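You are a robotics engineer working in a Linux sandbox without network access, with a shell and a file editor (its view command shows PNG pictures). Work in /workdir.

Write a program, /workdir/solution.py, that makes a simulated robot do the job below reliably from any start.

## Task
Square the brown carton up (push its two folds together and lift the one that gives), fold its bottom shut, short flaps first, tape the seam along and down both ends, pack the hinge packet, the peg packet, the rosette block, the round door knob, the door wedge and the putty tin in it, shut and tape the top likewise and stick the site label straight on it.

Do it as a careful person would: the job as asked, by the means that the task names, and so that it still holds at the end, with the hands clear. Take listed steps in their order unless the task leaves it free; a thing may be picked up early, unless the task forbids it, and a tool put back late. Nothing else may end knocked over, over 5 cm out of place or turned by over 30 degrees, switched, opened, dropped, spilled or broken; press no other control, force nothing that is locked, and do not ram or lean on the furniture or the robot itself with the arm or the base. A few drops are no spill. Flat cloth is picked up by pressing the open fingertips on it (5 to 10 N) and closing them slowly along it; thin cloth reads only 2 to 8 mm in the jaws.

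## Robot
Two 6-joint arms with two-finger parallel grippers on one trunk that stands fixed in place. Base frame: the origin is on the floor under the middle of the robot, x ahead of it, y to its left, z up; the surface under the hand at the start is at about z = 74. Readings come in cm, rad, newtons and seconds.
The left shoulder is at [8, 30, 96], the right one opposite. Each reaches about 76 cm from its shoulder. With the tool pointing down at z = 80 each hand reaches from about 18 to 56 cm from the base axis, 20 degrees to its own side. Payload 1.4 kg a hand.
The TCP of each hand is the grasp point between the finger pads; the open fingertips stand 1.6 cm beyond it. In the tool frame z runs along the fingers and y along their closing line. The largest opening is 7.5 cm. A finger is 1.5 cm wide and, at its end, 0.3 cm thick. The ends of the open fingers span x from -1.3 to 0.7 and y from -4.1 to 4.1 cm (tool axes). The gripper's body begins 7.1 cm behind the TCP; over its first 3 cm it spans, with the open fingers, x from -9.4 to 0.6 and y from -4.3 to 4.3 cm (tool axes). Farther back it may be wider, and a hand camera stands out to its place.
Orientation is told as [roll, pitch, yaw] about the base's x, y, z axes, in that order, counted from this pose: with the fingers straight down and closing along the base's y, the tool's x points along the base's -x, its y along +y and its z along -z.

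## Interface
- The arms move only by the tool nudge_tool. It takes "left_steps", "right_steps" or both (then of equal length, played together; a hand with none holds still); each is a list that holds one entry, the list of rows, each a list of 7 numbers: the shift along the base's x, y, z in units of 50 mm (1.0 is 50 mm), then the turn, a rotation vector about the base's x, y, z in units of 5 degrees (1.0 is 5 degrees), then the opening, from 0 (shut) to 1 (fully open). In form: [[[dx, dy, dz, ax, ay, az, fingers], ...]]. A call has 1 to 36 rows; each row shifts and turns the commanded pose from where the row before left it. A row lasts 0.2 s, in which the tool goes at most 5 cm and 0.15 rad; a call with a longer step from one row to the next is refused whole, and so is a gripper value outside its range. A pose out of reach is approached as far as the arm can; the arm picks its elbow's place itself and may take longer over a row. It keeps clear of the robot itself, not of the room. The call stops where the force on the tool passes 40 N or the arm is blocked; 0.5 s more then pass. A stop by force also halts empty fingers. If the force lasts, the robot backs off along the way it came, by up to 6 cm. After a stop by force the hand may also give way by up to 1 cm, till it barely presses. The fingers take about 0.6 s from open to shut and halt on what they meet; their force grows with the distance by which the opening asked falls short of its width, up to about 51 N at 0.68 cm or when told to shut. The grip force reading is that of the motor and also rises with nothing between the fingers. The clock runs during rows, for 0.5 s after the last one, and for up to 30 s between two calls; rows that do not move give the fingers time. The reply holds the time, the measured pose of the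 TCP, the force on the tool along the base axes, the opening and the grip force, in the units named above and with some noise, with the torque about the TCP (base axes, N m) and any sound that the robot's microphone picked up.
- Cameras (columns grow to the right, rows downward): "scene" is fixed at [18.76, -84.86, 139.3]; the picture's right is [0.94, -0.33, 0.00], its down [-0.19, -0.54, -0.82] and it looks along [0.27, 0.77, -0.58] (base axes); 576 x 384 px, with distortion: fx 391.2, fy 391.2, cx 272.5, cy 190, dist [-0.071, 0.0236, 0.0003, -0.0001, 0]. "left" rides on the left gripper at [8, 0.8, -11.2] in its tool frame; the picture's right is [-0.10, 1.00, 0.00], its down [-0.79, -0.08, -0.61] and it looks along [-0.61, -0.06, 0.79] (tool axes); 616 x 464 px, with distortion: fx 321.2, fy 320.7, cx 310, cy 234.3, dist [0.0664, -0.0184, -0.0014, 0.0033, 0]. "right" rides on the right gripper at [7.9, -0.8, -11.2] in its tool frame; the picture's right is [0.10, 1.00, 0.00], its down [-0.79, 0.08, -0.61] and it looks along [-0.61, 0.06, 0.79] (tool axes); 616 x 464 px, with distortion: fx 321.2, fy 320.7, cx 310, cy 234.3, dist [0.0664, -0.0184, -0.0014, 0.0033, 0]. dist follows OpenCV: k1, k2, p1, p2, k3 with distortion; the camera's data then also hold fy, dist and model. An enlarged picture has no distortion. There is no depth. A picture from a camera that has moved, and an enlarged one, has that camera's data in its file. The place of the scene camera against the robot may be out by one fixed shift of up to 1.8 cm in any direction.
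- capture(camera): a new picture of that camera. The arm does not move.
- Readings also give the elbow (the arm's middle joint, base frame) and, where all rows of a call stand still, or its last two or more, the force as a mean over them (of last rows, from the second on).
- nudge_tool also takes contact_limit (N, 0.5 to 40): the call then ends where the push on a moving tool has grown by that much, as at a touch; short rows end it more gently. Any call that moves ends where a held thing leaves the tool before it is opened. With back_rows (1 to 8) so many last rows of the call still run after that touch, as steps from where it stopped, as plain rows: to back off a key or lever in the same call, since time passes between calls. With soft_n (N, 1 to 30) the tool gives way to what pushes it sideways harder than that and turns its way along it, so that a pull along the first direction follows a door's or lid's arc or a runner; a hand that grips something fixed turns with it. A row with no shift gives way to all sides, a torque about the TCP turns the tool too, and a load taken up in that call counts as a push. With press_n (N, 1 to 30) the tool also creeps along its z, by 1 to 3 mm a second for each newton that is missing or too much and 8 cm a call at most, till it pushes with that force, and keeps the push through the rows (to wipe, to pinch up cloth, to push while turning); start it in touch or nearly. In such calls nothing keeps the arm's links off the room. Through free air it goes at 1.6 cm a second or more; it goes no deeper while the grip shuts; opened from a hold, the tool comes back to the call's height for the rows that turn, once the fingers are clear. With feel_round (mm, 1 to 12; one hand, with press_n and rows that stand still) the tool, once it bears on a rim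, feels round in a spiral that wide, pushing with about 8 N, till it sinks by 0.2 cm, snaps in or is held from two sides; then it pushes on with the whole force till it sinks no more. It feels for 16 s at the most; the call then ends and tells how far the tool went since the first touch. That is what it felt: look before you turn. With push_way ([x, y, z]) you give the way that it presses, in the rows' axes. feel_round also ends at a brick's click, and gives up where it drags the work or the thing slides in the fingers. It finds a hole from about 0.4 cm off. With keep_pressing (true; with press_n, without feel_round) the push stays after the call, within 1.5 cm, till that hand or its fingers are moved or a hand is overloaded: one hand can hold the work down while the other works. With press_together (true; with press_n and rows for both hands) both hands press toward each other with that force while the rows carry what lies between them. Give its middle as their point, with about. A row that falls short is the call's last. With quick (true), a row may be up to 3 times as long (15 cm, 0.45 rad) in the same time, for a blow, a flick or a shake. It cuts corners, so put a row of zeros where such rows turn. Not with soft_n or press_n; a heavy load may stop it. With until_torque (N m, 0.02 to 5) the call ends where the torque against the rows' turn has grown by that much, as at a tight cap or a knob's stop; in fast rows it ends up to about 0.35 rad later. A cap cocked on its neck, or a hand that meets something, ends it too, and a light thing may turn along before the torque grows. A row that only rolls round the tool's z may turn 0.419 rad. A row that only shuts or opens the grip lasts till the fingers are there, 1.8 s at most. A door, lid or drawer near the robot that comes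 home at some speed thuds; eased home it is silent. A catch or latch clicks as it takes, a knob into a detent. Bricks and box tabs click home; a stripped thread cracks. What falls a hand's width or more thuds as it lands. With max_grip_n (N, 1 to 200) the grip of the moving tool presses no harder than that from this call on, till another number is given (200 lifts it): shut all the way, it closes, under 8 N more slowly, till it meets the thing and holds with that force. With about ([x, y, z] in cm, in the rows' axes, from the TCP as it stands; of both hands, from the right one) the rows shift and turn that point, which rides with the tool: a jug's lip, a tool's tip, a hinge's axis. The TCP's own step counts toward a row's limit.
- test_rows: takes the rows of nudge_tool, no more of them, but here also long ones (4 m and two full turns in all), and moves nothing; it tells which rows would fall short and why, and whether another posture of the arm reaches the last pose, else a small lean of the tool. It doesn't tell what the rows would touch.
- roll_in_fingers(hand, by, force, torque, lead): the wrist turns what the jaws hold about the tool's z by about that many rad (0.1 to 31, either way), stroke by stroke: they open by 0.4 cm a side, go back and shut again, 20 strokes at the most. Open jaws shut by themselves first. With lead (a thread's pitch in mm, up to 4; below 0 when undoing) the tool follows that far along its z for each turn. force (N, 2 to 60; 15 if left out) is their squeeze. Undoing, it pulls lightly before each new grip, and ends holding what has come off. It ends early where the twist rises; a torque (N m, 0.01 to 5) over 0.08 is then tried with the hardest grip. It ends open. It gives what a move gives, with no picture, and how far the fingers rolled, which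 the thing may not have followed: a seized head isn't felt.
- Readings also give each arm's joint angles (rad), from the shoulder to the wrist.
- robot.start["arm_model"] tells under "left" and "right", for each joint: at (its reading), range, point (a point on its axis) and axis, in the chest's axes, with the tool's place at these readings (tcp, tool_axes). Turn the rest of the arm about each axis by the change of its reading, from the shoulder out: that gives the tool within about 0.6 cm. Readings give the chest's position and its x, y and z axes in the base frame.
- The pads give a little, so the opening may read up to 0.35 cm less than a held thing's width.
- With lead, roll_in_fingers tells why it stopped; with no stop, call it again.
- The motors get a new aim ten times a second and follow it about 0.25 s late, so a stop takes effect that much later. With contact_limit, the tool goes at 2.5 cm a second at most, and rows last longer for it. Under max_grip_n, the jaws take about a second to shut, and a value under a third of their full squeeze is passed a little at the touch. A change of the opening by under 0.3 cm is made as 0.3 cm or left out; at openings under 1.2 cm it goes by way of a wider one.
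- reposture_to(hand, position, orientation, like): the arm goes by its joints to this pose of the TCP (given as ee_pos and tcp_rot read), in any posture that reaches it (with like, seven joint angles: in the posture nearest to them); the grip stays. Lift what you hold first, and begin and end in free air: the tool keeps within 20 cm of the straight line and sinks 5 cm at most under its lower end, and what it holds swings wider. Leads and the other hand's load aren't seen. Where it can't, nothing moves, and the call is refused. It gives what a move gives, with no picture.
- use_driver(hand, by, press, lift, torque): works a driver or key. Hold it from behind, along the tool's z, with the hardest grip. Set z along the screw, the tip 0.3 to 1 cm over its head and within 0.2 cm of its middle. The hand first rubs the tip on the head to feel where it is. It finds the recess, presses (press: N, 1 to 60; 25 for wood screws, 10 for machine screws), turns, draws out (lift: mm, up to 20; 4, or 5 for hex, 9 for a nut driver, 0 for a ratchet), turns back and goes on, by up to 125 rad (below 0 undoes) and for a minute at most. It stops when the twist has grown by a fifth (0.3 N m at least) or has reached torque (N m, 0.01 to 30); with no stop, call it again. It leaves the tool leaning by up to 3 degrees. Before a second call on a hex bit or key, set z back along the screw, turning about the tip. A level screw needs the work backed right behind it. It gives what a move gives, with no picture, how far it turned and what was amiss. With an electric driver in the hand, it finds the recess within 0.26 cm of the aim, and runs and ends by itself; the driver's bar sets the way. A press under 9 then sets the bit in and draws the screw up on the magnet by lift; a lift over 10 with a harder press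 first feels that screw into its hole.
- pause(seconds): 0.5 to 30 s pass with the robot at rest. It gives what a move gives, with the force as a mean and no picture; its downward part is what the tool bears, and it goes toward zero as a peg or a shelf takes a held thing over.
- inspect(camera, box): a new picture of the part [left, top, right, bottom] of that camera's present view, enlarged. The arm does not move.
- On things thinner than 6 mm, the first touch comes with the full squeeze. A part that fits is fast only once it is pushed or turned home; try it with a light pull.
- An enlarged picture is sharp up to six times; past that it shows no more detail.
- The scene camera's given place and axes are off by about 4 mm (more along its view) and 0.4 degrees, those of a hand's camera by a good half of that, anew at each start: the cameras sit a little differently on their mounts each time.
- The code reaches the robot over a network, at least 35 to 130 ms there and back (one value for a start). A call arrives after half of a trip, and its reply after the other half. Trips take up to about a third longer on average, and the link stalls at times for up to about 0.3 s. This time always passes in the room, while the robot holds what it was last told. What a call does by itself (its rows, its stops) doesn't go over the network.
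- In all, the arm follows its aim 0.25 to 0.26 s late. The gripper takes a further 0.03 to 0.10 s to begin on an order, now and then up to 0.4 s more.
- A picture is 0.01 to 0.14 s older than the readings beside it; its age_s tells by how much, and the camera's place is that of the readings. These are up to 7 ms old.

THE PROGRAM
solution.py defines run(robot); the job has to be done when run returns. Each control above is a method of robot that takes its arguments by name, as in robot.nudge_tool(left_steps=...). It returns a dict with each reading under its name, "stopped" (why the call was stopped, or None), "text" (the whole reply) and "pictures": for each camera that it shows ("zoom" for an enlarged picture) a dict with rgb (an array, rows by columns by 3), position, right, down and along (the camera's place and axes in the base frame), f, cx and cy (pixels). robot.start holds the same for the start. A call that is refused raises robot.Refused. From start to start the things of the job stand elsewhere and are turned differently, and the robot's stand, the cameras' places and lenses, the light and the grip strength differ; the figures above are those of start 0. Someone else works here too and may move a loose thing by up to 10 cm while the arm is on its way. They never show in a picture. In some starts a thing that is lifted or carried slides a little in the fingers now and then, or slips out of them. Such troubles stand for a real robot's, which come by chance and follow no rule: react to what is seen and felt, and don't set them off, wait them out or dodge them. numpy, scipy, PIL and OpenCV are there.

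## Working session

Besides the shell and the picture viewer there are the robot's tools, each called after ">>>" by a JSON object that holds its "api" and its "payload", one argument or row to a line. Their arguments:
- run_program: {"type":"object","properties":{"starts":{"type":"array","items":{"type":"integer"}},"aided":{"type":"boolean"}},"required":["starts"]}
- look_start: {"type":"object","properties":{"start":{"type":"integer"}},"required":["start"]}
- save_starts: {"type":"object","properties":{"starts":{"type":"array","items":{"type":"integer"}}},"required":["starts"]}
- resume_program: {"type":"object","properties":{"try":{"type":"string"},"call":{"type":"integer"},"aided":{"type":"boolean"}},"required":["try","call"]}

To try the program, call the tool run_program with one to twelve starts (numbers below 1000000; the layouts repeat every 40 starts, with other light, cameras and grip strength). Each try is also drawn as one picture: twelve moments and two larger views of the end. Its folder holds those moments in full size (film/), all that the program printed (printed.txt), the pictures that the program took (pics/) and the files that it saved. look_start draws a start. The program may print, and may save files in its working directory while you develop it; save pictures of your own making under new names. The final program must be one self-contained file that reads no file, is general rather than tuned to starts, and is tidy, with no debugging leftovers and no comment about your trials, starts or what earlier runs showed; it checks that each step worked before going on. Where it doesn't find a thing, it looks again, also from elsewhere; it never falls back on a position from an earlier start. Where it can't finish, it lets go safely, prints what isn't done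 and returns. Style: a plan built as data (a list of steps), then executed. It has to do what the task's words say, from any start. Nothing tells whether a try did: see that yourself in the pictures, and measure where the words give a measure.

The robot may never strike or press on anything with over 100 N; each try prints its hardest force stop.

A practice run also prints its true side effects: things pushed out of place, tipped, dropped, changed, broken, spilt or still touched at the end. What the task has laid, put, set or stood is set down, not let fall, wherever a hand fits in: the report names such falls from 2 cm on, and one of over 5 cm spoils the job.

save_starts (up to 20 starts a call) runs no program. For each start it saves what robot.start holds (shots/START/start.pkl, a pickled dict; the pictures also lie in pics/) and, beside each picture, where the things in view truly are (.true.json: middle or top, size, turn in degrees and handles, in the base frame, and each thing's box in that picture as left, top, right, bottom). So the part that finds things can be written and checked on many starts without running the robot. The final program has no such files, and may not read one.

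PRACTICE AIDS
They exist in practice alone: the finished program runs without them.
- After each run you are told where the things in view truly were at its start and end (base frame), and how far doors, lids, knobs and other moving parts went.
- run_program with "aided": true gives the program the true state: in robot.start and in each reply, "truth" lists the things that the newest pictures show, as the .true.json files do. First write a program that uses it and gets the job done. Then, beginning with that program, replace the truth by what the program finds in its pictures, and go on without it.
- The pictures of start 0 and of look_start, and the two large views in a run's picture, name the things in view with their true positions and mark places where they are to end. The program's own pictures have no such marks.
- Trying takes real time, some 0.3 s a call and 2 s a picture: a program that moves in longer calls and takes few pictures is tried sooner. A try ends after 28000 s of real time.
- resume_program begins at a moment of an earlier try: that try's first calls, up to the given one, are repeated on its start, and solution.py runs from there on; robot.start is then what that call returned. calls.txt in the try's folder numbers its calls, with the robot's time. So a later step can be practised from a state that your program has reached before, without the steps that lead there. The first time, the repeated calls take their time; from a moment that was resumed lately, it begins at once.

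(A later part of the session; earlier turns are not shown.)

```bash
cd /workdir; cat src/h_pack.py; cat src/f_turn.py
```

```text
# ---------------------------------------------------------------- packing

# Where each thing goes, across and along the carton, what it lies on, and how far it is slid along to get there.
# The short flaps must be able to dip in.
SLOTS = {'hinge packet': (-3.1, 1.0, None, 0), 'peg packet': (3.1, 0, None, 1.7),
         'rosette block': (-2.9, -7.5, None, 0), 'door wedge': (3.3, -7.9, None, 1.7),
         'round door knob': (3.1, 0, 'peg packet', 0), 'putty tin': (-3.1, 0, 'hinge packet', 0)}
BOTTOM_LAYER = [name for name, slot in SLOTS.items() if not slot[2]]
AFTER = {'peg packet': ['door wedge'], 'round door knob': BOTTOM_LAYER, 'putty tin': BOTTOM_LAYER}
CLAMPS = [(lean, side) for lean in sorted(range(-50, 51, 10), key=abs) for side in (1, -1)]
SLANT = 32


def holding(thing, grip, up=0.0, twist=0.0):
    """The tool pose for a grip (turn against the thing, lean, how far short of its middle) on a thing."""
    yaw, lean, short = grip
    F = turn(Z, thing.yaw + yaw + twist)
    R = F @ rpy(0, -lean)
    pads = level(thing.centre, thing.foot + up + max(0.5, lean / 10 - 4.5) + cos(lean) + 0.7 * sin(lean)) - short * F @ X
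    return pads - 0.6 * R[:, 2], R


def hovering(thing, grip, twist):
    """Over a grip, and so far back that the camera has the thing in view."""
    yaw, lean, short = grip
    return holding(thing, (yaw, lean, short + max(0, lean - 25) / 6), 6, twist)


def grips(thing):
    """All grips across a thing, those nearest to its middle first."""
    period, spare = min(TURNS[thing.name], 180) or 15, (thing.size[0] / 2 - 1.3) * bool(TURNS[thing.name])
    found = []
    for yaw in range(0, 360, period):
        heavy = 1.4 * cos(yaw) * (thing.name == 'door wedge')
        found += [(abs(short - heavy) + abs(lean - 20) / 15, (yaw, lean, short)) for lean in range(0, 56, 5)
                  for short in np.arange(-4, 5) * 0.65 if abs(short) <= spare and abs(short - heavy) < 2.7]
    return [grip for _, grip in sorted(found)]


def free_grip(bot, thing, grip, twist=0.0, spare=0.5):
    """Whether the open hand can come down on a thing, with room to spare."""
    blocks = blocks_of(bot, thing.name)
    poses = [holding(thing, grip, 0, twist), holding(thing, grip, 6, twist), hovering(thing, grip, twist)]
    beyond = [(p + 2.5 * spare * unit(p - vec(6, 30, 96)), R) for p, R in poses]
    return not thing.fallen and reach('left', poses + beyond) > spare / 8 and all(
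        clearance(bot, 'left', pose, 7.5, blocks) > spare for pose in poses)


def way_in(box, name, grip):
    """The poses by which the hand lowers a thing into its slot, leaning a little away from the nearer wall."""
    across, along, under, slide = SLOTS[name]
    foot = TABLE + 2 * CARD + (ITEMS[under][2] if under else 0)
    slot = Thing(ITEMS[name], box.place + box.axes @ vec(across, along, 0), box.yaw - 90 - grip[0], foot, name)
    p, R = holding(slot, grip)
    rise, tilt, way = TABLE + 21 - foot, -9 if across > 0 else 6, []
    for up in (*line(rise, 2.8, 7), *[0.6] * bool(slide), 0):
        inward, tilted = (np.interp(up, [2, 9, rise], values) for values in ([0, across - 1.5, across - 1], [tilt, -10, -22]))
        way.append((p + box.axes @ vec(-inward, slide * bool(up), up), turn(box.axes[:, 1], tilted) @ R))
    return way, slot


def walls_of(box):
    u, v = line(0, 1, 24)[:, None, None], line(0, 1, 11)[:, None]
    return balls(np.vstack([(a + (b - a) * u + (d - a) * v).reshape(-1, 3) for a, b, _, d in box.panels()[:8]]), CARD / 2)


def packing_grips(box, thing):
    """The grips with which the hand fits into the open carton, down to the thing's slot."""
    walls = walls_of(box)

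    @cache
    def room_for(lean, short):
        way = way_in(box, thing.name, (0, lean, short))[0]
        hands = [body('left', joints('left', *pose)[0], thing.size[1] + 0.9) for pose in way]
        return min(20 * reach('left', way), *(gap(hand, walls) for hand in hands)) if hands[-1][36, 1] < box.place[1] + LONG else -9

    enough = min(0.45, max(room_for(*grip[1:]) for grip in grips(thing)) - 0.2)
    return [grip for grip in grips(thing) if room_for(*grip[1:]) > enough]


def lift(bot, thing, p, R, gripped):
    """Lifts a thing that the left hand has gripped in a given pose; otherwise it will have to be looked for."""
    if not gripped:
        bot.lost[thing.name] = thing.centre
        bot.misgrips += [(thing.name, thing.fallen)] * (bot.left.opening > 1)
        raise Trouble(f'the {thing.name} is not rightly in the fingers')
    ends = [(thing.centre + thing.axes @ X * end * (thing.size[0] - thing.size[1]) / 2 - p) @ R for end in (-1, 1)]
    bot.left.hold(thing.name, balls(ends, thing.size[1] / 2))
    bot.known['taken'] = thing, p, R
    del bot.things[thing.name]
    bot.go('left', (p + 6 * Z, R), step=2)


def take(bot, name, grip, twist=0.0):
    """Grips a thing with the left hand and lifts it."""
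    def plan():
        thing = bot.things[name]
        require(free_grip(bot, thing, grip, twist, 0.05), f'the {name} cannot be taken as it lies now', Shifted)
        return dict(left=(*hovering(thing, grip, twist), 1)), thing

    _, thing = approach(bot, name, plan)
    bot.known['target'] = name
    bot.limit_grip('left', GENTLE_GRIP)
    bot.go('left', holding(thing, grip, 6, twist), holding(thing, grip, 3, twist), settle=2)
    bot.go('left', holding(thing, grip, 0, twist), step=1, settle=1)
    low = bot.left.aim[0]
    bot.feel_down('left')
    sunk = bot.left.pose()[0][2] - low[2]
    note('sunk', sunk)
    require(sunk < 0.7, f'the fingers have come down on the {name}')
    bot.go('left', (low + (sunk + 0.3) * Z, None, None, NONE), (None, None, 0), rest=4)
    show(bot, 'low', ['left'])
    spy_item(bot, name, 'shut', thing)
    lift(bot, thing.varied([0, 0, twist]), *holding(thing, grip, 0, twist), -0.5 < bot.left.opening - thing.size[1] < 0.45)


def release(bot):
    bot.feel_down('left')
    bot.left.hold(None)
    bot.go('left', (None, None, min(1, (bot.left.opening + 1.05) / 7.5), NONE), rest=3)


def set_down(bot, thing, p, R, back=NONE):
    """Lowers the left hand to a pose in which it lets go of a thing; it draws back as told, then rises."""
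    travel(bot, left=(p + 6 * Z, R, 0))
    bot.go('left', (p + 2 * Z,), settle=2)
    bot.go('left', (p,), step=0.6)
    spy_item(bot, thing.name, 'down', thing)
    release(bot)
    bot.things[thing.name] = thing
    bot.go('left', *[(q,) for q in line(p, p + back, int(norm(back)) + 1)[1:]], (p + back + 6 * Z,))


def free_places(bot, thing, farthest, angles):
    """Where a thing might be set down, each place with bearings for the hand: the nearest of the roomy ones first."""
    (front, _, left), blocks = bot.known['edges'], blocks_of(bot, thing.name) + work_room(bot)
    places = [(vec(6, 30, thing.centre[2]) + turn(Z, bearing) @ X * radius, bearing)
              for radius in range(24, farthest + 1, 2) for bearing in range(-10, 61, 5)]
    places = [(p, bearing) for p, bearing in places if p[0] > front + 5 and p[1] < left - 7 and norm(p - thing.centre) > 2]
    places.sort(key=lambda place: norm(place[0] - thing.centre) - 10 * min(7.5, room(balls([place[0]], 0), blocks)))
    return [(p, bearing + angle) for p, bearing in places for angle in angles]


def set_by(bot, name, grip, twist):
    """Moves a thing to the nearest place that is out of the way and from which it can be packed."""
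    thing, box = bot.things[name], Carton(bot.known['work place'], 0, lower=[90] * 4) if lying(bot) else bot.things['carton']
    wanted = packing_grips(box, thing)
    for p, bearing in free_places(bot, thing, 48, (0, 30, -30)):
        place = Thing(thing.size, p, bearing - grip[0], name=name)
        if free_grip(bot, place, grip, spare=1.0) and any(free_grip(bot, place, later, spare=1.1) for later in wanted[:12]):
            note('set by', name, grip, twist, place.centre, place.yaw)
            take(bot, name, grip, twist)
            return set_down(bot, place, *holding(place, grip))
    raise Trouble(f'there is no room to set the {name} by')


def clamping(thing, lean, side):
    """The tool pose for a grip on the top and bottom of a thing that lies on its side."""
    axis = thing.axes[:, 2]
    R = frame(turn(axis, lean) @ np.cross(axis, np.cross(axis, Z)), side * axis)
    return thing.centre - 1.4 * thing.axes[:, 0] * (thing.name == 'door wedge') - 1.2 * R[:, 2], R


def free_clamp(bot, thing, grip, spare):
    p, R = clamping(thing, *grip)
    poses, blocks = [(p, R), (p + 6 * Z, R), (p - 7 * R[:, 2], R)], blocks_of(bot, thing.name) + [TABLE_TOP]
    return reach('left', poses) > spare / 8 and all(clearance(bot, 'left', pose, 7.5, blocks) > spare for pose in poses)


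def tipping(bot, thing, grip):
    """A pose in which the hand, one finger under the other, holds a clamped thing nearly upright; and the way out from under it."""
    (p, R), blocks = clamping(thing, *grip), blocks_of(bot, thing.name)
    corners = (thing.shape()[0] - p) @ R
    for place, bearing in free_places(bot, thing, 54, grip[1] * vec(10, 35, 60)):
        ahead = turn(Z, bearing) @ X
        F = frame(ahead * cos(SLANT) - Z * sin(SLANT), grip[1] * (ahead * sin(SLANT) + Z * cos(SLANT)))
        low, back = level(place, TABLE - (corners @ F[2]).min()), 0.8 * Z - 5 * ahead
        poses = [(low + shift, F) for shift in (NONE, 6 * Z, back, back + 6 * Z)]
        if room(balls([place], 5), blocks) > 0 and all(clearance(bot, 'left', pose, 5, blocks, 0.1) > 1 for pose in poses):
            return low, F, back
    raise Trouble(f'there is no room to turn the {thing.name} up')


def turn_up(bot, name, grip):
    """Takes a thing that has fallen over and sets it down so nearly upright that it tips back onto its bottom."""
    def plan():
        thing = bot.things[name]
        require(thing.fallen and free_clamp(bot, thing, grip, 0.05), f'the {name} cannot be taken as it lies now', Shifted)
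        p, R = clamping(thing, *grip)
        return dict(left=(p - 7 * R[:, 2], R, 1)), thing, p, R

    _, thing, p, R = approach(bot, name, plan)
    low, F, back = tipping(bot, thing, grip)
    bot.known['target'] = name; note('turn up', name, grip, thing.centre, thing.yaw, thing.tilt, '->', low)
    bot.limit_grip('left', GENTLE_GRIP)
    bot.go('left', (p - 4 * R[:, 2], R), settle=2)
    bot.go('left', (p,), step=1, settle=1)
    bot.go('left', (None, None, 0), rest=4)
    spy_item(bot, name, 'clamped', thing); show(bot, 'clamped', ['left'])
    lift(bot, thing, p, R, 1.2 < bot.left.opening < thing.size[2] + 0.25)
    set_down(bot, Thing(thing.size, low, name=name), low, F, back)
    require(make_out(bot, name) or search(bot, name, ['left'], 30), f'the {name} is not found')


def work_room(bot):
    """The blocks in which the middle of a thing would be in the way of the work on the carton."""
    blocks = [Thing((34, 40, 20), bot.known['work place'])]
    if still_flat(bot):
        blocks += [Thing((30, 44, 20), flat.place, flat.yaw) for flat in track_of(bot)] + [Thing((30, 51, 20), bot.known['squaring place'])]
    return blocks


def put_in(bot, name, grip):
    """Takes a thing and sets it down in its slot."""
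    def plan():
        way = way_in(bot.things['carton'], name, grip)[0]
        return dict(left=(*way[0], 0), right=(*bot.right.aim, 1)), way

    note('put in', name, grip)
    take(bot, name, grip)
    _, way = approach(bot, 'carton', plan, refine=False)
    bot.go('left', *way[:7], step=2, settle=2)
    spy_item(bot, name, 'above', way_in(bot.things['carton'], name, grip)[1])
    bot.go('left', *way[7:], step=0.6)
    spy_item(bot, name, 'down', way_in(bot.things['carton'], name, grip)[1]); show(bot, 'down', ['left'])
    release(bot)
    bot.go('left', (way[-1][0] + 2.5 * Z,), *way[5::-1], step=2)
    spy_item(bot, name, 'in', way_in(bot.things['carton'], name, grip)[1]); spy(bot, 'in')
    bot.known['packed'] = way_in(bot.things['carton'], name, grip)[1]


def in_carton(bot, expected):
    """Looks down into the open carton for a thing: where it is expected, then all over the bottom. True if it is there."""
    box, views = bot.things['carton'], []
    for aside in (0, 25, -25):
        views += watch(bot, 'carton', ['left'], aside, 10, 32)
        thing, merit = fit(expected, views, [1.5, 1.5, 8], [box])
        note('   inside', expected.name, merit, merit.parts, thing.centre - expected.centre); spy_view(views[-1], thing)
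        if merit > 0:
            break
    else:
        thing, merit = Survey(views, True).seek(expected.name, [], bot.known['edges'], box.place, LONG)
        note('   anywhere', expected.name, merit, thing.centre - box.place, thing.tilt); spy_view(views[-1], thing)
    return merit > 0 and box.block().distance(thing.centre) < 0


def check_packed(bot):
    thing = bot.known['packed']
    require(in_carton(bot, thing), f'the {thing.name} is not seen in the carton', Doubt)


def any_grip(bot, thing, spare):
    """A grip and a twist against it with which the thing can be taken at all, if there is one."""
    options = ((grip, twist) for twist in (0, 15, -15, 25, -25) for grip in grips(thing))
    return next((option for option in options if free_grip(bot, thing, *option, spare)), None)


def hook(thing, aside, lean):
    """The pose with the fingertips hooked over a thing's far top edge, and the way in which they draw it."""
    out, wedge = turn(Z, heading(thing.centre - vec(6, 30, 0)) + aside) @ X, thing.name == 'door wedge'
    ray = thing.centre - 1.8 * wedge * thing.axes[:, 0] + line(NONE, 7 * out, 71)
    edge = ray[thing.distance(ray) < 0][-1]
    height = np.interp((edge - thing.centre) @ thing.axes[:, 0], [-4.2, 4.2], [3.4, 0.3]) if wedge else thing.size[2]
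    R = rpy(0, -lean, heading(out))
    return tip(level(edge + 1.5 * out, TABLE + max(1, height - (63 - lean) / 20)), R), R, -out


def drag(bot, name):
    """Draws a thing that is too far off for a grip toward the arm."""
    def merit(option):
        p, R, way = option
        blocks, track = blocks_of(bot, name), line(NONE, 8 * way, 5)
        free = [clearance(bot, 'left', (p + shift, R), 2.3, blocks, -1) + 1 for shift in track]
        free.append(room(balls(bot.things[name].centre + track[1:], 4), blocks) + 1)
        return 10 * min(0.15, reach('left', [(p - 0.8 * way, R)])) + 0.3 * min(2, *free)

    def plan():
        p, R, way = max((hook(bot.things[name], aside, lean) for aside in (0, 12, -12, 25, -25) for lean in range(40, 61, 4)), key=merit)
        require(reach('left', [(p, R)]) > -0.1, f'the {name} lies out of reach')
        return dict(left=(p + 7 * way + 5 * Z, R, 1)), p, way

    _, p, way = approach(bot, name, plan)
    bot.known['target'] = name
    bot.go('left', (p + 3 * way + 5 * Z, None, 0.3), (p + 2 * Z,), step=1.5, settle=1)
    show(bot, 'over', ['left'])
    bot.go('left', (p,), (p, None, None, 2 * way - 3 * Z), (p + 8 * way,), step=0.4, rest=1)
    show(bot, 'drawn', ['left'])
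    bot.go('left', (None, None, None, NONE), (p + 8 * way + 5 * Z,), step=1.5)
    bot.things[name] = bot.things[name].varied([*8 * way[:2], 0])
    find(bot, name, hands=['left'])


def bring_nearer(bot, things):
    """Makes one of the things easier to take: sets it by or turns it up, or drags the nearest one where none can be gripped."""
    for spare in (0.5, 0.2):
        for thing in things:
            clamps = [grip for grip in CLAMPS if thing.fallen and free_clamp(bot, thing, grip, spare)]
            if clamps:
                return turn_up(bot, thing.name, clamps[0])
            grip = any_grip(bot, thing, spare)
            if grip:
                return set_by(bot, thing.name, *grip)
    drag(bot, things[0].name)


def clear_work_place(bot):
    """Sets by what lies where the carton is to be made up."""
    for name in [*ITEMS] * 4:
        if room(balls([bot.things[name].centre], 0), work_room(bot)) < 0:
            with suppress(Shifted):
                bring_nearer(bot, [bot.things[name]])


def pack_one(bot):
    """Packs the nearest thing whose turn it is. Where none can be taken as it lies, one is first brought nearer."""
    find(bot, 'carton')
    for _ in range(8):
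        waiting = [bot.things[name] for name in ITEMS if name in bot.things]
        due = [thing for thing in waiting if not any(name in bot.things for name in AFTER.get(thing.name, ()))]
        due.sort(key=lambda thing: norm(thing.centre - vec(6, 30, TABLE)))
        with suppress(Shifted):
            for thing in due:
                for grip in packing_grips(bot.things['carton'], thing):
                    if free_grip(bot, thing, grip):
                        return put_in(bot, thing.name, grip)
            bring_nearer(bot, due)
    raise Trouble('the things cannot be brought within reach')


# ---------------------------------------------------------------- turning the carton

def swivel(bot, half, lever, first, degrees, place):
    """Turns the shut carton on the table: two fingers push opposite walls, each near one end of its wall."""
    box = bot.things['carton']
    top = box.centre[2] + WALL + CARD

    def stage(hand, share, push=0.0, away=0.0, up=0.0):
        out = turn(Z, first + degrees * share) @ X * SIDE[hand]
        edge = box.place + (place - box.place) * share + out * (half + CARD / 2 + away)
        edge = level(edge + np.cross(Z, out) * lever * np.sign(degrees), top + up)
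        offset = edge - vec(6, 30 * SIDE[hand], top)
        R = rpy(0, -np.clip(2 * (norm(offset) - 37), 15, 35) - 1.5 * up, heading(offset))
        return against(edge, -out, R, 2.5), R, 0, -push * out

    travel(bot, **{h: stage(h, 0, away=1.6, up=5)[:3] for h in HANDS})
    bot.both(lambda h: [stage(h, 0, away=1.6), stage(h, 0)], step=2)
    count = int(abs(degrees) / 10) + 4
    bot.both(lambda h: [stage(h, share, 1.5) for share in line(0, 1, count + 1)[1:]], step=1.5, rest=1)
    spy(bot, 'swivel')
    bot.both(lambda h: [stage(h, 1, away=1.5), stage(h, 1, away=2, up=5)], step=2)
    bot.things['carton'] = box.but(place=place, yaw=box.yaw + degrees)
    find(bot, 'carton')


def swap_ends(bot):
    """From now on the carton counts as straight when it has been turned end for end."""
    bot.things['carton'] = bot.things['carton'].but(yaw=bot.things['carton'].yaw - 180)


def set_straight(bot):
    """Turns and slides the shut carton till it stands straight at the taping place."""
    place = taping_place(bot)
    for _ in range(5):
        box = bot.things['carton']
        if abs(box.yaw) < 11 and norm(box.place - place) < 4:
            return
        if box.yaw < -100:
            swivel(bot, SHORT, 8, box.yaw + 180, -80 - box.yaw, place)
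        else:
            swivel(bot, LONG, 5.5, box.yaw + 90, -box.yaw, place)
    raise Trouble('the carton does not come to stand straight')


def lay_over(bot):
    """Lays the carton on its far wall. Two fingertips nip it by the near edges of its end walls and lift it,
    so that it swings round between them till its open end faces the robot. Then they lower it toward the robot,
    so that it tips flat about the edge that touches first."""
    box = bot.things['carton']
    goal = box.but(place=vec(max(43, bot.known['work place'][0] - 1), -1, TABLE), yaw=0.0, pitch=90.0)
    nip = vec(-5.6, 0, -1.9)
    start, end = (at.centre + at.axes @ nip for at in (box, goal))

    def stage(hand, share, height, push=0.0, away=0.0, beyond=0.0):
        F = turn(Z, box.yaw * (1 - share))
        out, ahead = F @ Y * SIDE[hand], F @ turn(Y, 35 + 35 * share) @ X
        R = frame(ahead * cos(40) - out * sin(40), SIDE[hand] * (ahead * sin(40) + out * cos(40)))
        middle = level(start + (end - start) * share + beyond * X, height)
        return tip(middle + out * (LONG + CARD + 0.25 + away), R), R, 0, -push * out

    travel(bot, **{h: stage(h, 0, start[2] + 2, away=3)[:3] for h in HANDS})
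    bot.both(lambda h: [stage(h, 0, start[2], away=0.8)], settle=2)
    bot.both(lambda h: [stage(h, 0, start[2]), stage(h, 0, start[2], 8.5)], step=0.6)
    spy_nip(bot, 'nip')
    bot.both(lambda h: [stage(h, 0.5, TABLE + 17.5, 8.5)], step=1)
    spy_nip(bot, 'half')
    bot.both(lambda h: [stage(h, 1, TABLE + 21, 8.5), stage(h, 1, TABLE + 18.5, 8.5, beyond=6)], step=0.5, rest=12)
    spy_nip(bot, 'hang')
    bot.both(lambda h: [stage(h, 1, end[2] - 0.5, 8.5)], step=0.5)
    spy_nip(bot, 'low')
    bot.both(lambda h: [stage(h, 1, end[2] - 0.5), stage(h, 1, end[2], away=1.5)], step=0.6)
    bot.both(lambda h: [stage(h, 1, end[2] + 4, away=3)])
    bot.things['carton'] = goal.but(pitch=-90.0, skew=-box.skew, upper=box.lower, lower=[90] * 4)
    find(bot, 'carton')
```

```bash
cd /workdir; cat src/e_carton.py
```

```text
# ---------------------------------------------------------------- making up the carton

def reach(hand, poses):
    return min(joints(hand, *pose[:2])[1] for pose in poses)


def first_in_reach(hand, options, poses_of):
    """The first option whose poses are well within reach, or else the best one."""
    return max(options, key=lambda option: min(0.15, reach(hand, poses_of(option))))


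def squaring_place(bot):
    """Where the flat carton leaves the right hand room beside the feeder and the left one room before the robot."""
    least = bot.things['feeder'].centre[1] + 39
    y = np.clip(bot.things['carton'].place[1] - 4, max(-7, least), max(1, least))
    return vec(max(45.5, bot.known['edges'][0] + 17), y, TABLE)


def track_of(bot):
    """The flat carton on its way to lying straight at the squaring place."""
    flat = bot.things['carton']
    shift = bot.known['squaring place'] - flat.place
    return [flat.but(place=flat.place + shift * share, yaw=flat.yaw * (1 - share)) for share in line(0, 1, 7)]


def at_fold(hand, flat, touch, away=0.0, up=0.0):
    """The pose of shut fingertips at a fold of the flat carton, for a touch (how far along the fold, lean, roll)."""
    along, lean, roll = touch
    R = rpy(SIDE[hand] * roll, -lean, flat.yaw)
    return tip(flat.place + flat.axes @ vec(up, SIDE[hand] * (LONG + SHORT + 0.5 + away), along), R), R


def slide_flat(bot):
    """Nips the flat carton lightly by its two folds and slides it to the squaring place."""
    def plan():
        track, blocks = track_of(bot), blocks_of(bot, 'carton')

        @cache
        def merit(hand, touch):
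            poses = [at_fold(hand, track[0], touch, 1, up) for up in (0.7, 3, 6)] + [at_fold(hand, flat, touch, 0, 0.7) for flat in track[3::3]]
            free = min(clearance(bot, hand, pose, 0, blocks, -1) for pose in poses)
            on_table = min(p[0] for p, _ in poses) - bot.known['edges'][0] - 2
            return min(free, on_table, 1.0) + 10 * min(0.15, reach(hand, poses)) - abs(touch[0]) / 50 - touch[1] / 200 - abs(touch[2]) / 200

        choices = [{h: max(((along, lean, roll) for lean in (15, 25, 35, 45) for roll in (0, 12, -12)), key=lambda t: merit(h, t))
                    for h in HANDS} for along in range(-9, 10, 3)]
        touch = max(choices, key=lambda choice: sum(merit(*pair) for pair in choice.items()))
        note('touch', touch, [merit(*pair) for pair in touch.items()])
        return {h: (*at_fold(h, track[0], touch[h], 1, 6), 1) for h in HANDS}, track, touch

    _, track, touch = approach(bot, 'carton', plan)
    bot.both(lambda h: [(None, None, 0), at_fold(h, track[0], touch[h], 1, 1.7)], step=1.2, settle=2)
    bot.both(lambda h: [at_fold(h, track[0], touch[h], 1, 0.3)], step=0.4)
    bot.feel_down(*HANDS)
    low = {h: np.clip(bot.arm[h].pose()[0][2] - at_fold(h, track[0], touch[h])[0][2], -1.3, 0.8) + 0.25 for h in HANDS}
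    note('low', low); show(bot, 'low')

    def stage(hand, flat, push=0.0, away=0.0, up=0.0):
        return *at_fold(hand, flat, touch[hand], away, low[hand] + up), 0, -push * SIDE[hand] * flat.axes[:, 1]

    bot.both(lambda h: [stage(h, track[0], away=1), stage(h, track[0]), stage(h, track[0], 3)], step=0.5)
    spy(bot, 'nip', HANDS)
    bot.both(lambda h: [stage(h, flat, 3) for flat in track[1:]], step=0.8, rest=1)
    spy(bot, 'slid', HANDS)
    bot.both(lambda h: [stage(h, track[-1]), stage(h, track[-1], away=0.6, up=1), stage(h, track[-1], away=0.6, up=5)], step=1.5)
    bot.things['carton'] = track[-1]
    find(bot, 'carton')


def bring_carton(bot):
    """Brings the flat carton to lie straight where both hands have room to work on it."""
    for _ in range(5):
        flat = bot.things['carton']
        if abs(flat.yaw) < 7 and norm(flat.place - bot.known['squaring place']) < 2:
            return
        slide_flat(bot)
    raise Trouble('the flat carton is out of the way of the hands')


def prong(flat, angle, R, depth, push=0.0, down=0.0):
    """The pose at which the lower of the open right fingers bears the right fold, raised by an angle."""
    right = -flat.axes[:, 1]
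    up, out = right * cos(angle) + Z * sin(angle), right * sin(angle) - Z * cos(angle)
    hinge = flat.place + (LONG + SHORT * sin(flat.skew)) * right + CARD * Z
    corner = hinge + CARD * out + 2 * SHORT * up + 2 * flat.axes[:, 2]
    slope = max(angle, 60)
    return tip(corner - depth * (right * cos(slope) + Z * sin(slope)) + 2.5 * R[:, 1], R), R, 5 / 7.5, -push * right - down * Z


def on_ledge(flat, lean, out, z):
    """The pose of the shut left fingers at the ledge where the lower long flap of the flat carton stands out."""
    R = turn(Z, flat.yaw) @ turn(Y, -lean) @ rpy(0, 0, -90)
    p = flat.place - (1.5 + SHORT * sin(flat.skew)) * flat.axes[:, 1] + (WALL + FLAP + 0.15 + out) * flat.axes[:, 2]
    return tip(level(p, z), R), R


def press_ledge(bot, flat):
    """From a touch of the table: goes in just over the lower flap till it meets the upper one, presses down and leans back."""
    def stage(lean, out, z, push=NONE):
        return *on_ledge(flat, lean, out, table + z), 0, push

    table, height = bot.left.tips()[2], 0.68
    for _ in range(4):
        bot.go('left', stage(18, 1.3, 0.8), stage(18, 0.9, height), step=0.5, settle=2)
        bot.go('left', stage(18, -0.7, height), step=0.5)
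        note('ledge', table - TABLE, bot.left.tips()[2] - table)
        bot.go('left', stage(18, -0.7, 0.35, -5 * Z), step=0.3)
        sunk = bot.left.tips()[2] - table
        note('pressed', sunk)
        if 0.08 < sunk < 0.55:
            return bot.go('left', stage(33, -0.8, 0.4, -10 * Z - 2 * flat.axes[:, 2]), turn_step=0.07)
        height -= np.sign(sunk - 0.3) * 0.17
        bot.go('left', stage(18, -0.3, 1.6), stage(18, 1.3, 1.6), step=0.8)
    raise Trouble('the fingertip does not find the edge of the lower flap')


def square_up(bot):
    """Pushes the right fold of the flat carton toward the left one, lifts it and bends the walls past square.

    A left fingertip holds the other side down, by the ledge where the lower long flap stands out.
    """
    def plan():
        flat = bot.things['carton']
        right, start = -flat.axes[:, 1], 90 + flat.skew
        forks = [turn(Z, flat.yaw) @ turn(X, 30) @ rpy(0, pitch) for pitch in range(-12, -56, -6)]
        RR = first_in_reach('right', forks, lambda R: [prong(flat, angle, R, 2.2) for angle in (40, 90, 139)])
        fold = prong(flat, start, RR, 0.2 + start / 20)[0]
        return dict(left=(*on_ledge(flat, 18, 1.3, TABLE + 6), 1), right=(fold + 1.5 * right + 6 * Z, RR, 1)), flat, fold

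    hover, flat, fold = approach(bot, 'carton', plan)
    right, start, R = -flat.axes[:, 1], 90 + flat.skew, hover['right'][1]
    beside = fold + 1.5 * right
    bot.move([(*hover['left'][:2], 0), on_ledge(flat, 18, 1.3, TABLE + 1)], [(*hover['right'][:2], 5 / 7.5), (beside + Z,)], step=1.2, settle=1)
    bot.move([on_ledge(flat, 18, 1.3, TABLE)], [(beside - 0.3 * Z,)], step=0.4)
    bot.feel_down(*HANDS)
    low = (bot.right.pose()[0][2] - fold[2] + 0.15) * Z
    note('low', low[2], np.degrees(np.arcsin(R[0, 2])))
    press_ledge(bot, flat)
    bot.go('right', (beside + low, None, None, NONE), (fold + low,), (None, None, None, -4 * right), step=0.6)
    note('at fold', bot.right.pose()[0] - fold - low)
    rising = [prong(flat, angle, R, 0.2 + angle / 20, 4.5 - angle / 25) for angle in line(start, 40, 5)]
    bot.go('right', *[(p + low, *rest) for p, *rest in rising], step=0.8)
    spy(bot, '40')
    bot.go('right', *[prong(flat, angle, R, 2.2, 2.5) for angle in (55, 72, 90)], step=1.5)
    spy(bot, '90')
    bot.go('right', *[prong(flat, angle, R, 2.2, 2, down) for angle, down in ((105, 1), (120, 2), (132, 4), (139, 5))], step=1.5, rest=2)
    spy(bot, '139')
    bot.go('right', *[prong(flat, angle, R, 2.2) for angle in (125, 110, 95, 80)], step=1)
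    p = prong(flat, 72, R, 1.2)[0]
    bot.move([(None, None, None, NONE), on_ledge(flat, 33, 1.5, TABLE + 3.5), on_ledge(flat, 33, 2, TABLE + 12)],
             [(p,), (p + 3 * right + 5 * Z,)], step=2)
    bot.things['carton'] = flat.but(place=flat.place + (SHORT * sin(flat.skew) + 1.5) * right, skew=-10.0)
    require(find(bot, 'carton', 'skew').skew > -30, 'the carton has not stayed open')


def pinch(bot, *hands):
    """Shuts the fingers on a flap; where they halt early, they get a second and a third go."""
    for h in hands:
        bot.limit_grip(h, FULL_GRIP)
    for _ in range(3):
        bot.move(**{h: [(None, None, 0)] for h in hands}, rest=2)
        loose = [h for h in hands if bot.arm[h].opening > 0.6]
        if not loose:
            break
        note('loose', bot.left.opening, bot.right.opening)
        bot.move(**{h: [(None, None, min(1, bot.arm[h].opening / 7.5 + 0.15))] for h in loose}, rest=1)
    require(all(0.1 < bot.arm[h].opening < 1.2 for h in hands), 'a flap is not in the fingers')


def stand_up(bot):
    """Takes the lying carton by the flap of its roof, swings it upright clear of the table and stands it at the work place."""
    box, place = bot.things['carton'], bot.known['work place']
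    up, along, toward = box.axes.T
    depth = WALL + 0.35 if box.lower[0] > 45 else WALL + FLAP + 0.15
    start = box.centre + (SHORT + 0.1) * (up * cos(box.skew) + along * sin(box.skew)) + 10.9 * toward
    end = place + (SHORT + 0.1) * turn(Z, box.skew) @ X

    def poses(hand, bearing):
        def stage(angle, lift):
            share = max(0, angle - 20) / 70
            F = turn(Z, box.yaw * (1 - share)) @ turn(Y, max(angle, 20))
            height = TABLE + (10.9 + depth) * sin(angle) + (start[2] - TABLE) * cos(angle) + lift
            p = level((start - 1.5 * toward) * (1 - share) + end * share, height)
            return p + 4 * side * F @ Y, frame(F @ vec(cos(bearing), -side * sin(bearing), 0), side * F @ Z)

        side = SIDE[hand]
        at, (p, R) = (start + 4 * side * along, stage(0, 0)[1]), stage(90, -0.3)
        return dict(hover=[(at[0] + 4.8 * toward, at[1])], at=[at, (at[0] + 2 * Z, at[1]), stage(16, 1.2)],
                    swing=[stage(angle, 2.5) for angle in (26, 45, 60, 75, 90)], down=[(p, R)],
                    away=[(p + vec(-0.7, 2 * side, 5), turn(Y, -20) @ R), (p + vec(-10, 16 * side, 7), turn(Y, -25) @ R)])

    def merit(option):
        hand, way = option[0], poses(*option)
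        free = min(clearance(bot, hand, pose, 5, blocks_of(bot, 'carton'), -1) for pose in way['hover'] + way['at'])
        return min(0.12, reach(hand, sum(way.values(), []))) + 0.1 * min(0.8, free) - abs(option[1] - 50) / 5000

    hand, bearing = max(((h, bearing) for h in HANDS for bearing in (40, 50, 60)), key=merit)
    way = poses(hand, bearing)
    note('grip', hand, bearing, merit((hand, bearing)))
    travel(bot, **{hand: (*way['hover'][0], 0.7)})
    bot.go(hand, way['at'][0], step=2)
    spy(bot, 'at')
    bot.go(hand, (*way['at'][1], 0.45), way['at'][2], step=1, rest=1)
    pinch(bot, hand)
    spy(bot, 'pinch')
    bot.arm[hand].hold('carton')
    bot.go(hand, *way['swing'], step=2, rest=2)
    spy(bot, 'hang')
    bot.go(hand, *way['down'], step=0.8, settle=1)
    spy(bot, 'down')
    bot.arm[hand].hold(None)
    bot.go(hand, (None, None, 0.8), rest=3)
    bot.go(hand, *way['away'], step=1.5)
    bot.things['carton'] = box.but(place=place, yaw=0.0, pitch=0.0)
    find(bot, 'carton', 'skew')


def true_up(bot):
    """Pinches both short flaps, racks the walls past square and back, and breaks the creases of these flaps."""
    box, place = bot.things['carton'], bot.known['work place']
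    height = box.centre[2] + 10.6

    def grip(hand, place, yaw, skew, up=0.0):
        return level(place + turn(Z, yaw) @ Y * LONG * SIDE[hand], height + up), rpy(0, -33, yaw + skew)

    def bent(hand, roll):
        (p, R), F = grip(hand, place, 0, 0), turn(X, roll)
        crease = level(p, box.centre[2] + WALL - 0.2)
        return crease + F @ (p - crease), F @ R

    travel(bot, **{h: (*grip(h, box.place, box.yaw, box.skew, 6), 1) for h in HANDS})
    bot.both(lambda h: [grip(h, box.place, box.yaw, box.skew)], step=2.5)
    pinch(bot, *HANDS)
    bot.both(lambda h: [grip(h, place, -15, 45)])
    spy(bot, 'racked')
    bot.both(lambda h: [(*grip(h, place, 0, 0), 0, -2.5 * Z)], settle=0)
    for side in (1, -1):
        bot.both(lambda h: [bent(h, side * angle * (1 if SIDE[h] == side else 0.7)) for angle in (14, 28, 40, 20, 0)], step=1.5)
        spy(bot, 'creased')
    bot.both(lambda h: [(None, None, 0.6, NONE)], rest=2)
    bot.both(lambda h: [grip(h, place, 0, 0, 6)])
    bot.things['carton'] = box.but(place=place, yaw=0.0, skew=0.0, upper=(15, 15, 0, 0))
    require(abs(find(bot, 'carton', 'skew').skew) < 9, 'the carton is not square')


def fold_short_flaps(bot, depth, hold):
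    """Folds both short flaps at once, far enough past shut that they spring back to lie level."""
    box = bot.things['carton']

    def stage(hand, angle, push=0.0, away=0.0):
        out = box.axes[:, 1] * SIDE[hand]
        R = end_on(out, np.interp(angle, [0, 90, 130, 160], [50, 45, 35, 12]))
        face = out * cos(angle) + Z * sin(angle)
        p = box.centre + out * (LONG + 0.15 + away) + Z * (WALL - 0.2) + 6.2 * (Z * cos(angle) - out * sin(angle))
        return tip(p, R), R, 1, -push * face

    travel(bot, **{h: stage(h, 0, away=3)[:3] for h in HANDS})
    bot.both(lambda h: [stage(h, angle, 5.5 * min(1, angle / 45)) for angle in np.linspace(10, depth, 10)], step=1.5)
    bot.wait(hold)
    spy(bot, 'over')
    bot.both(lambda h: [stage(h, angle) for angle in (130, 110, 90, 70, 45)], step=1.5)
    leaning = box.upper[2:] * bot.known.pop('jammed', False)
    bot.things['carton'] = box.but(upper=(88, 88, *leaning))
    require(min(find(bot, 'carton', 'skew', 'short flaps').upper[:2]) > 60, 'the short flaps have sprung back')
    bot.things['carton'], bot.known['taped'] = bot.things['carton'].but(upper=(90, 90, *leaning)), False


def fold_long_flaps(bot):
    """Bends both long flaps by their ends. The right fingers come to lie on the near flap, which frees the left hand
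    to straddle the seam and hold both flaps shut."""
    box = bot.things['carton']
    goal = box.but(place=taping_place(bot), yaw=0.0, skew=0.0, upper=[90] * 4)
    shift = goal.place + 1.2 * X - box.place

    def stage(hand, angle, opening, push=0.0, share=1.0, back=0.0, up=0.0, roll=None, tilt=0.0):
        F = turn(Z, box.yaw + (goal.yaw - box.yaw) * share)
        out, side = F @ Y * SIDE[hand], -F @ X * SIDE[hand]
        lean, end, radius = {'left': (72, 9.8, 5.6), 'right': (60, 8.5, 6.0)}[hand]
        face = side * cos(angle) + Z * sin(angle)
        R = turn(np.cross(side, Z), angle if roll is None else roll) @ end_on(out, lean + tilt)
        R = turn(Z, SIDE[hand] * max(0, -SIDE[hand] * heading(F @ X) - 3)) @ R
        p = box.centre + shift * share + Z * (WALL + 0.15) + side * SHORT + out * (end + back)
        p = p + (radius + up) * (Z * cos(angle) - side * sin(angle)) + CARD / 2 * face
        return tip(p, R), R, opening / 7.5, -push * face

    def straddle(angle, push=0.0, up=0.0):
        half, R = np.interp(angle, [66, 90], [3.75, 2.7]), turn(Y, np.interp(angle, [62, 80], [-7, 0])) @ end_on(Y, 40)
        p = goal.centre + vec(0, 6, WALL + CARD + (SHORT + 0.1 - half) * cos(angle) / sin(angle) + up)
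        return tip(p, R), R, half / 3.75, -push * Z

    start = dict(zip(HANDS, np.clip(box.upper[2:], 0, 38)))
    travel(bot, **{h: stage(h, angle, 6, share=0, back=4, up=2 - angle / 19, roll=max(angle, 15 * (h == 'right')))[:3]
                   for h, angle in start.items()})
    bot.both(lambda h: [stage(h, start[h], 6, share=0)], settle=1)
    pinch(bot, *HANDS)
    bot.things['carton'] = goal.but(upper=(90, 90, 45, 45))
    spy(bot, 'pinch')
    bot.both(lambda h: [stage(h, max(angle, start[h]), 0, push, share) for angle, push, share in
                        ((0, 0, 0.4), (12, 4, 0.5), (24, 6, 0.6), (36, 6, 0.8), (48, 5, 1))], step=1.5)
    spy(bot, '48')
    if max(bot.left.opening, bot.right.opening) > 0.75:
        bot.things['carton'], bot.known['jammed'] = goal.but(upper=(82, 82, 12, 12)), True
        raise Trouble('a short flap stands in the way of the long ones')
    bot.go('left', stage('left', 58, 0, 7, roll=56), stage('left', 68, 0, 8, roll=58), step=1.5)
    spy(bot, 'near')
    bot.go('right', stage('right', 56, 0, 7), stage('right', 63, 0, 10), step=1.5)
    spy(bot, 'trap')
    bot.move([stage('left', 63, 1.0, roll=56), stage('left', 63, 1.0, back=3, roll=50, tilt=2)], [stage('right', 63, 0, 13)], step=1.2)
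    spy(bot, 'out')
    bot.go('left', stage('left', 35, 3, back=3, up=4, roll=15, tilt=-15), straddle(60, up=4.8), step=3)
    bot.go('left', straddle(60, up=1.2), straddle(62, 6), straddle(66, 15), step=1)
    spy(bot, 'straddle'); note('   height', bot.left.tips() - goal.centre - (WALL + CARD) * Z, bot.right.opening)
    require(bot.left.tips()[2] > goal.centre[2] + WALL + CARD + 0.2, 'the fingers have missed a long flap')
    bot.go('right', stage('right', 63, 0.9, 2), stage('right', 63, 0.9, back=4.5), stage('right', 50, 0.9, back=6, up=3, tilt=-8), step=1.5)
    spy(bot, 'right out')
    bot.go('left', straddle(73, 15), straddle(81, 16), straddle(90, 19), step=1)
    bot.things['carton'] = goal
    looks = (watch(bot, 'carton', ['right'], aside) for aside in (0, 25, -25))
    require(any(refit(bot, 'carton', views, ['skew'], least=0.05) for views in looks), 'the long flaps are not shut')
```

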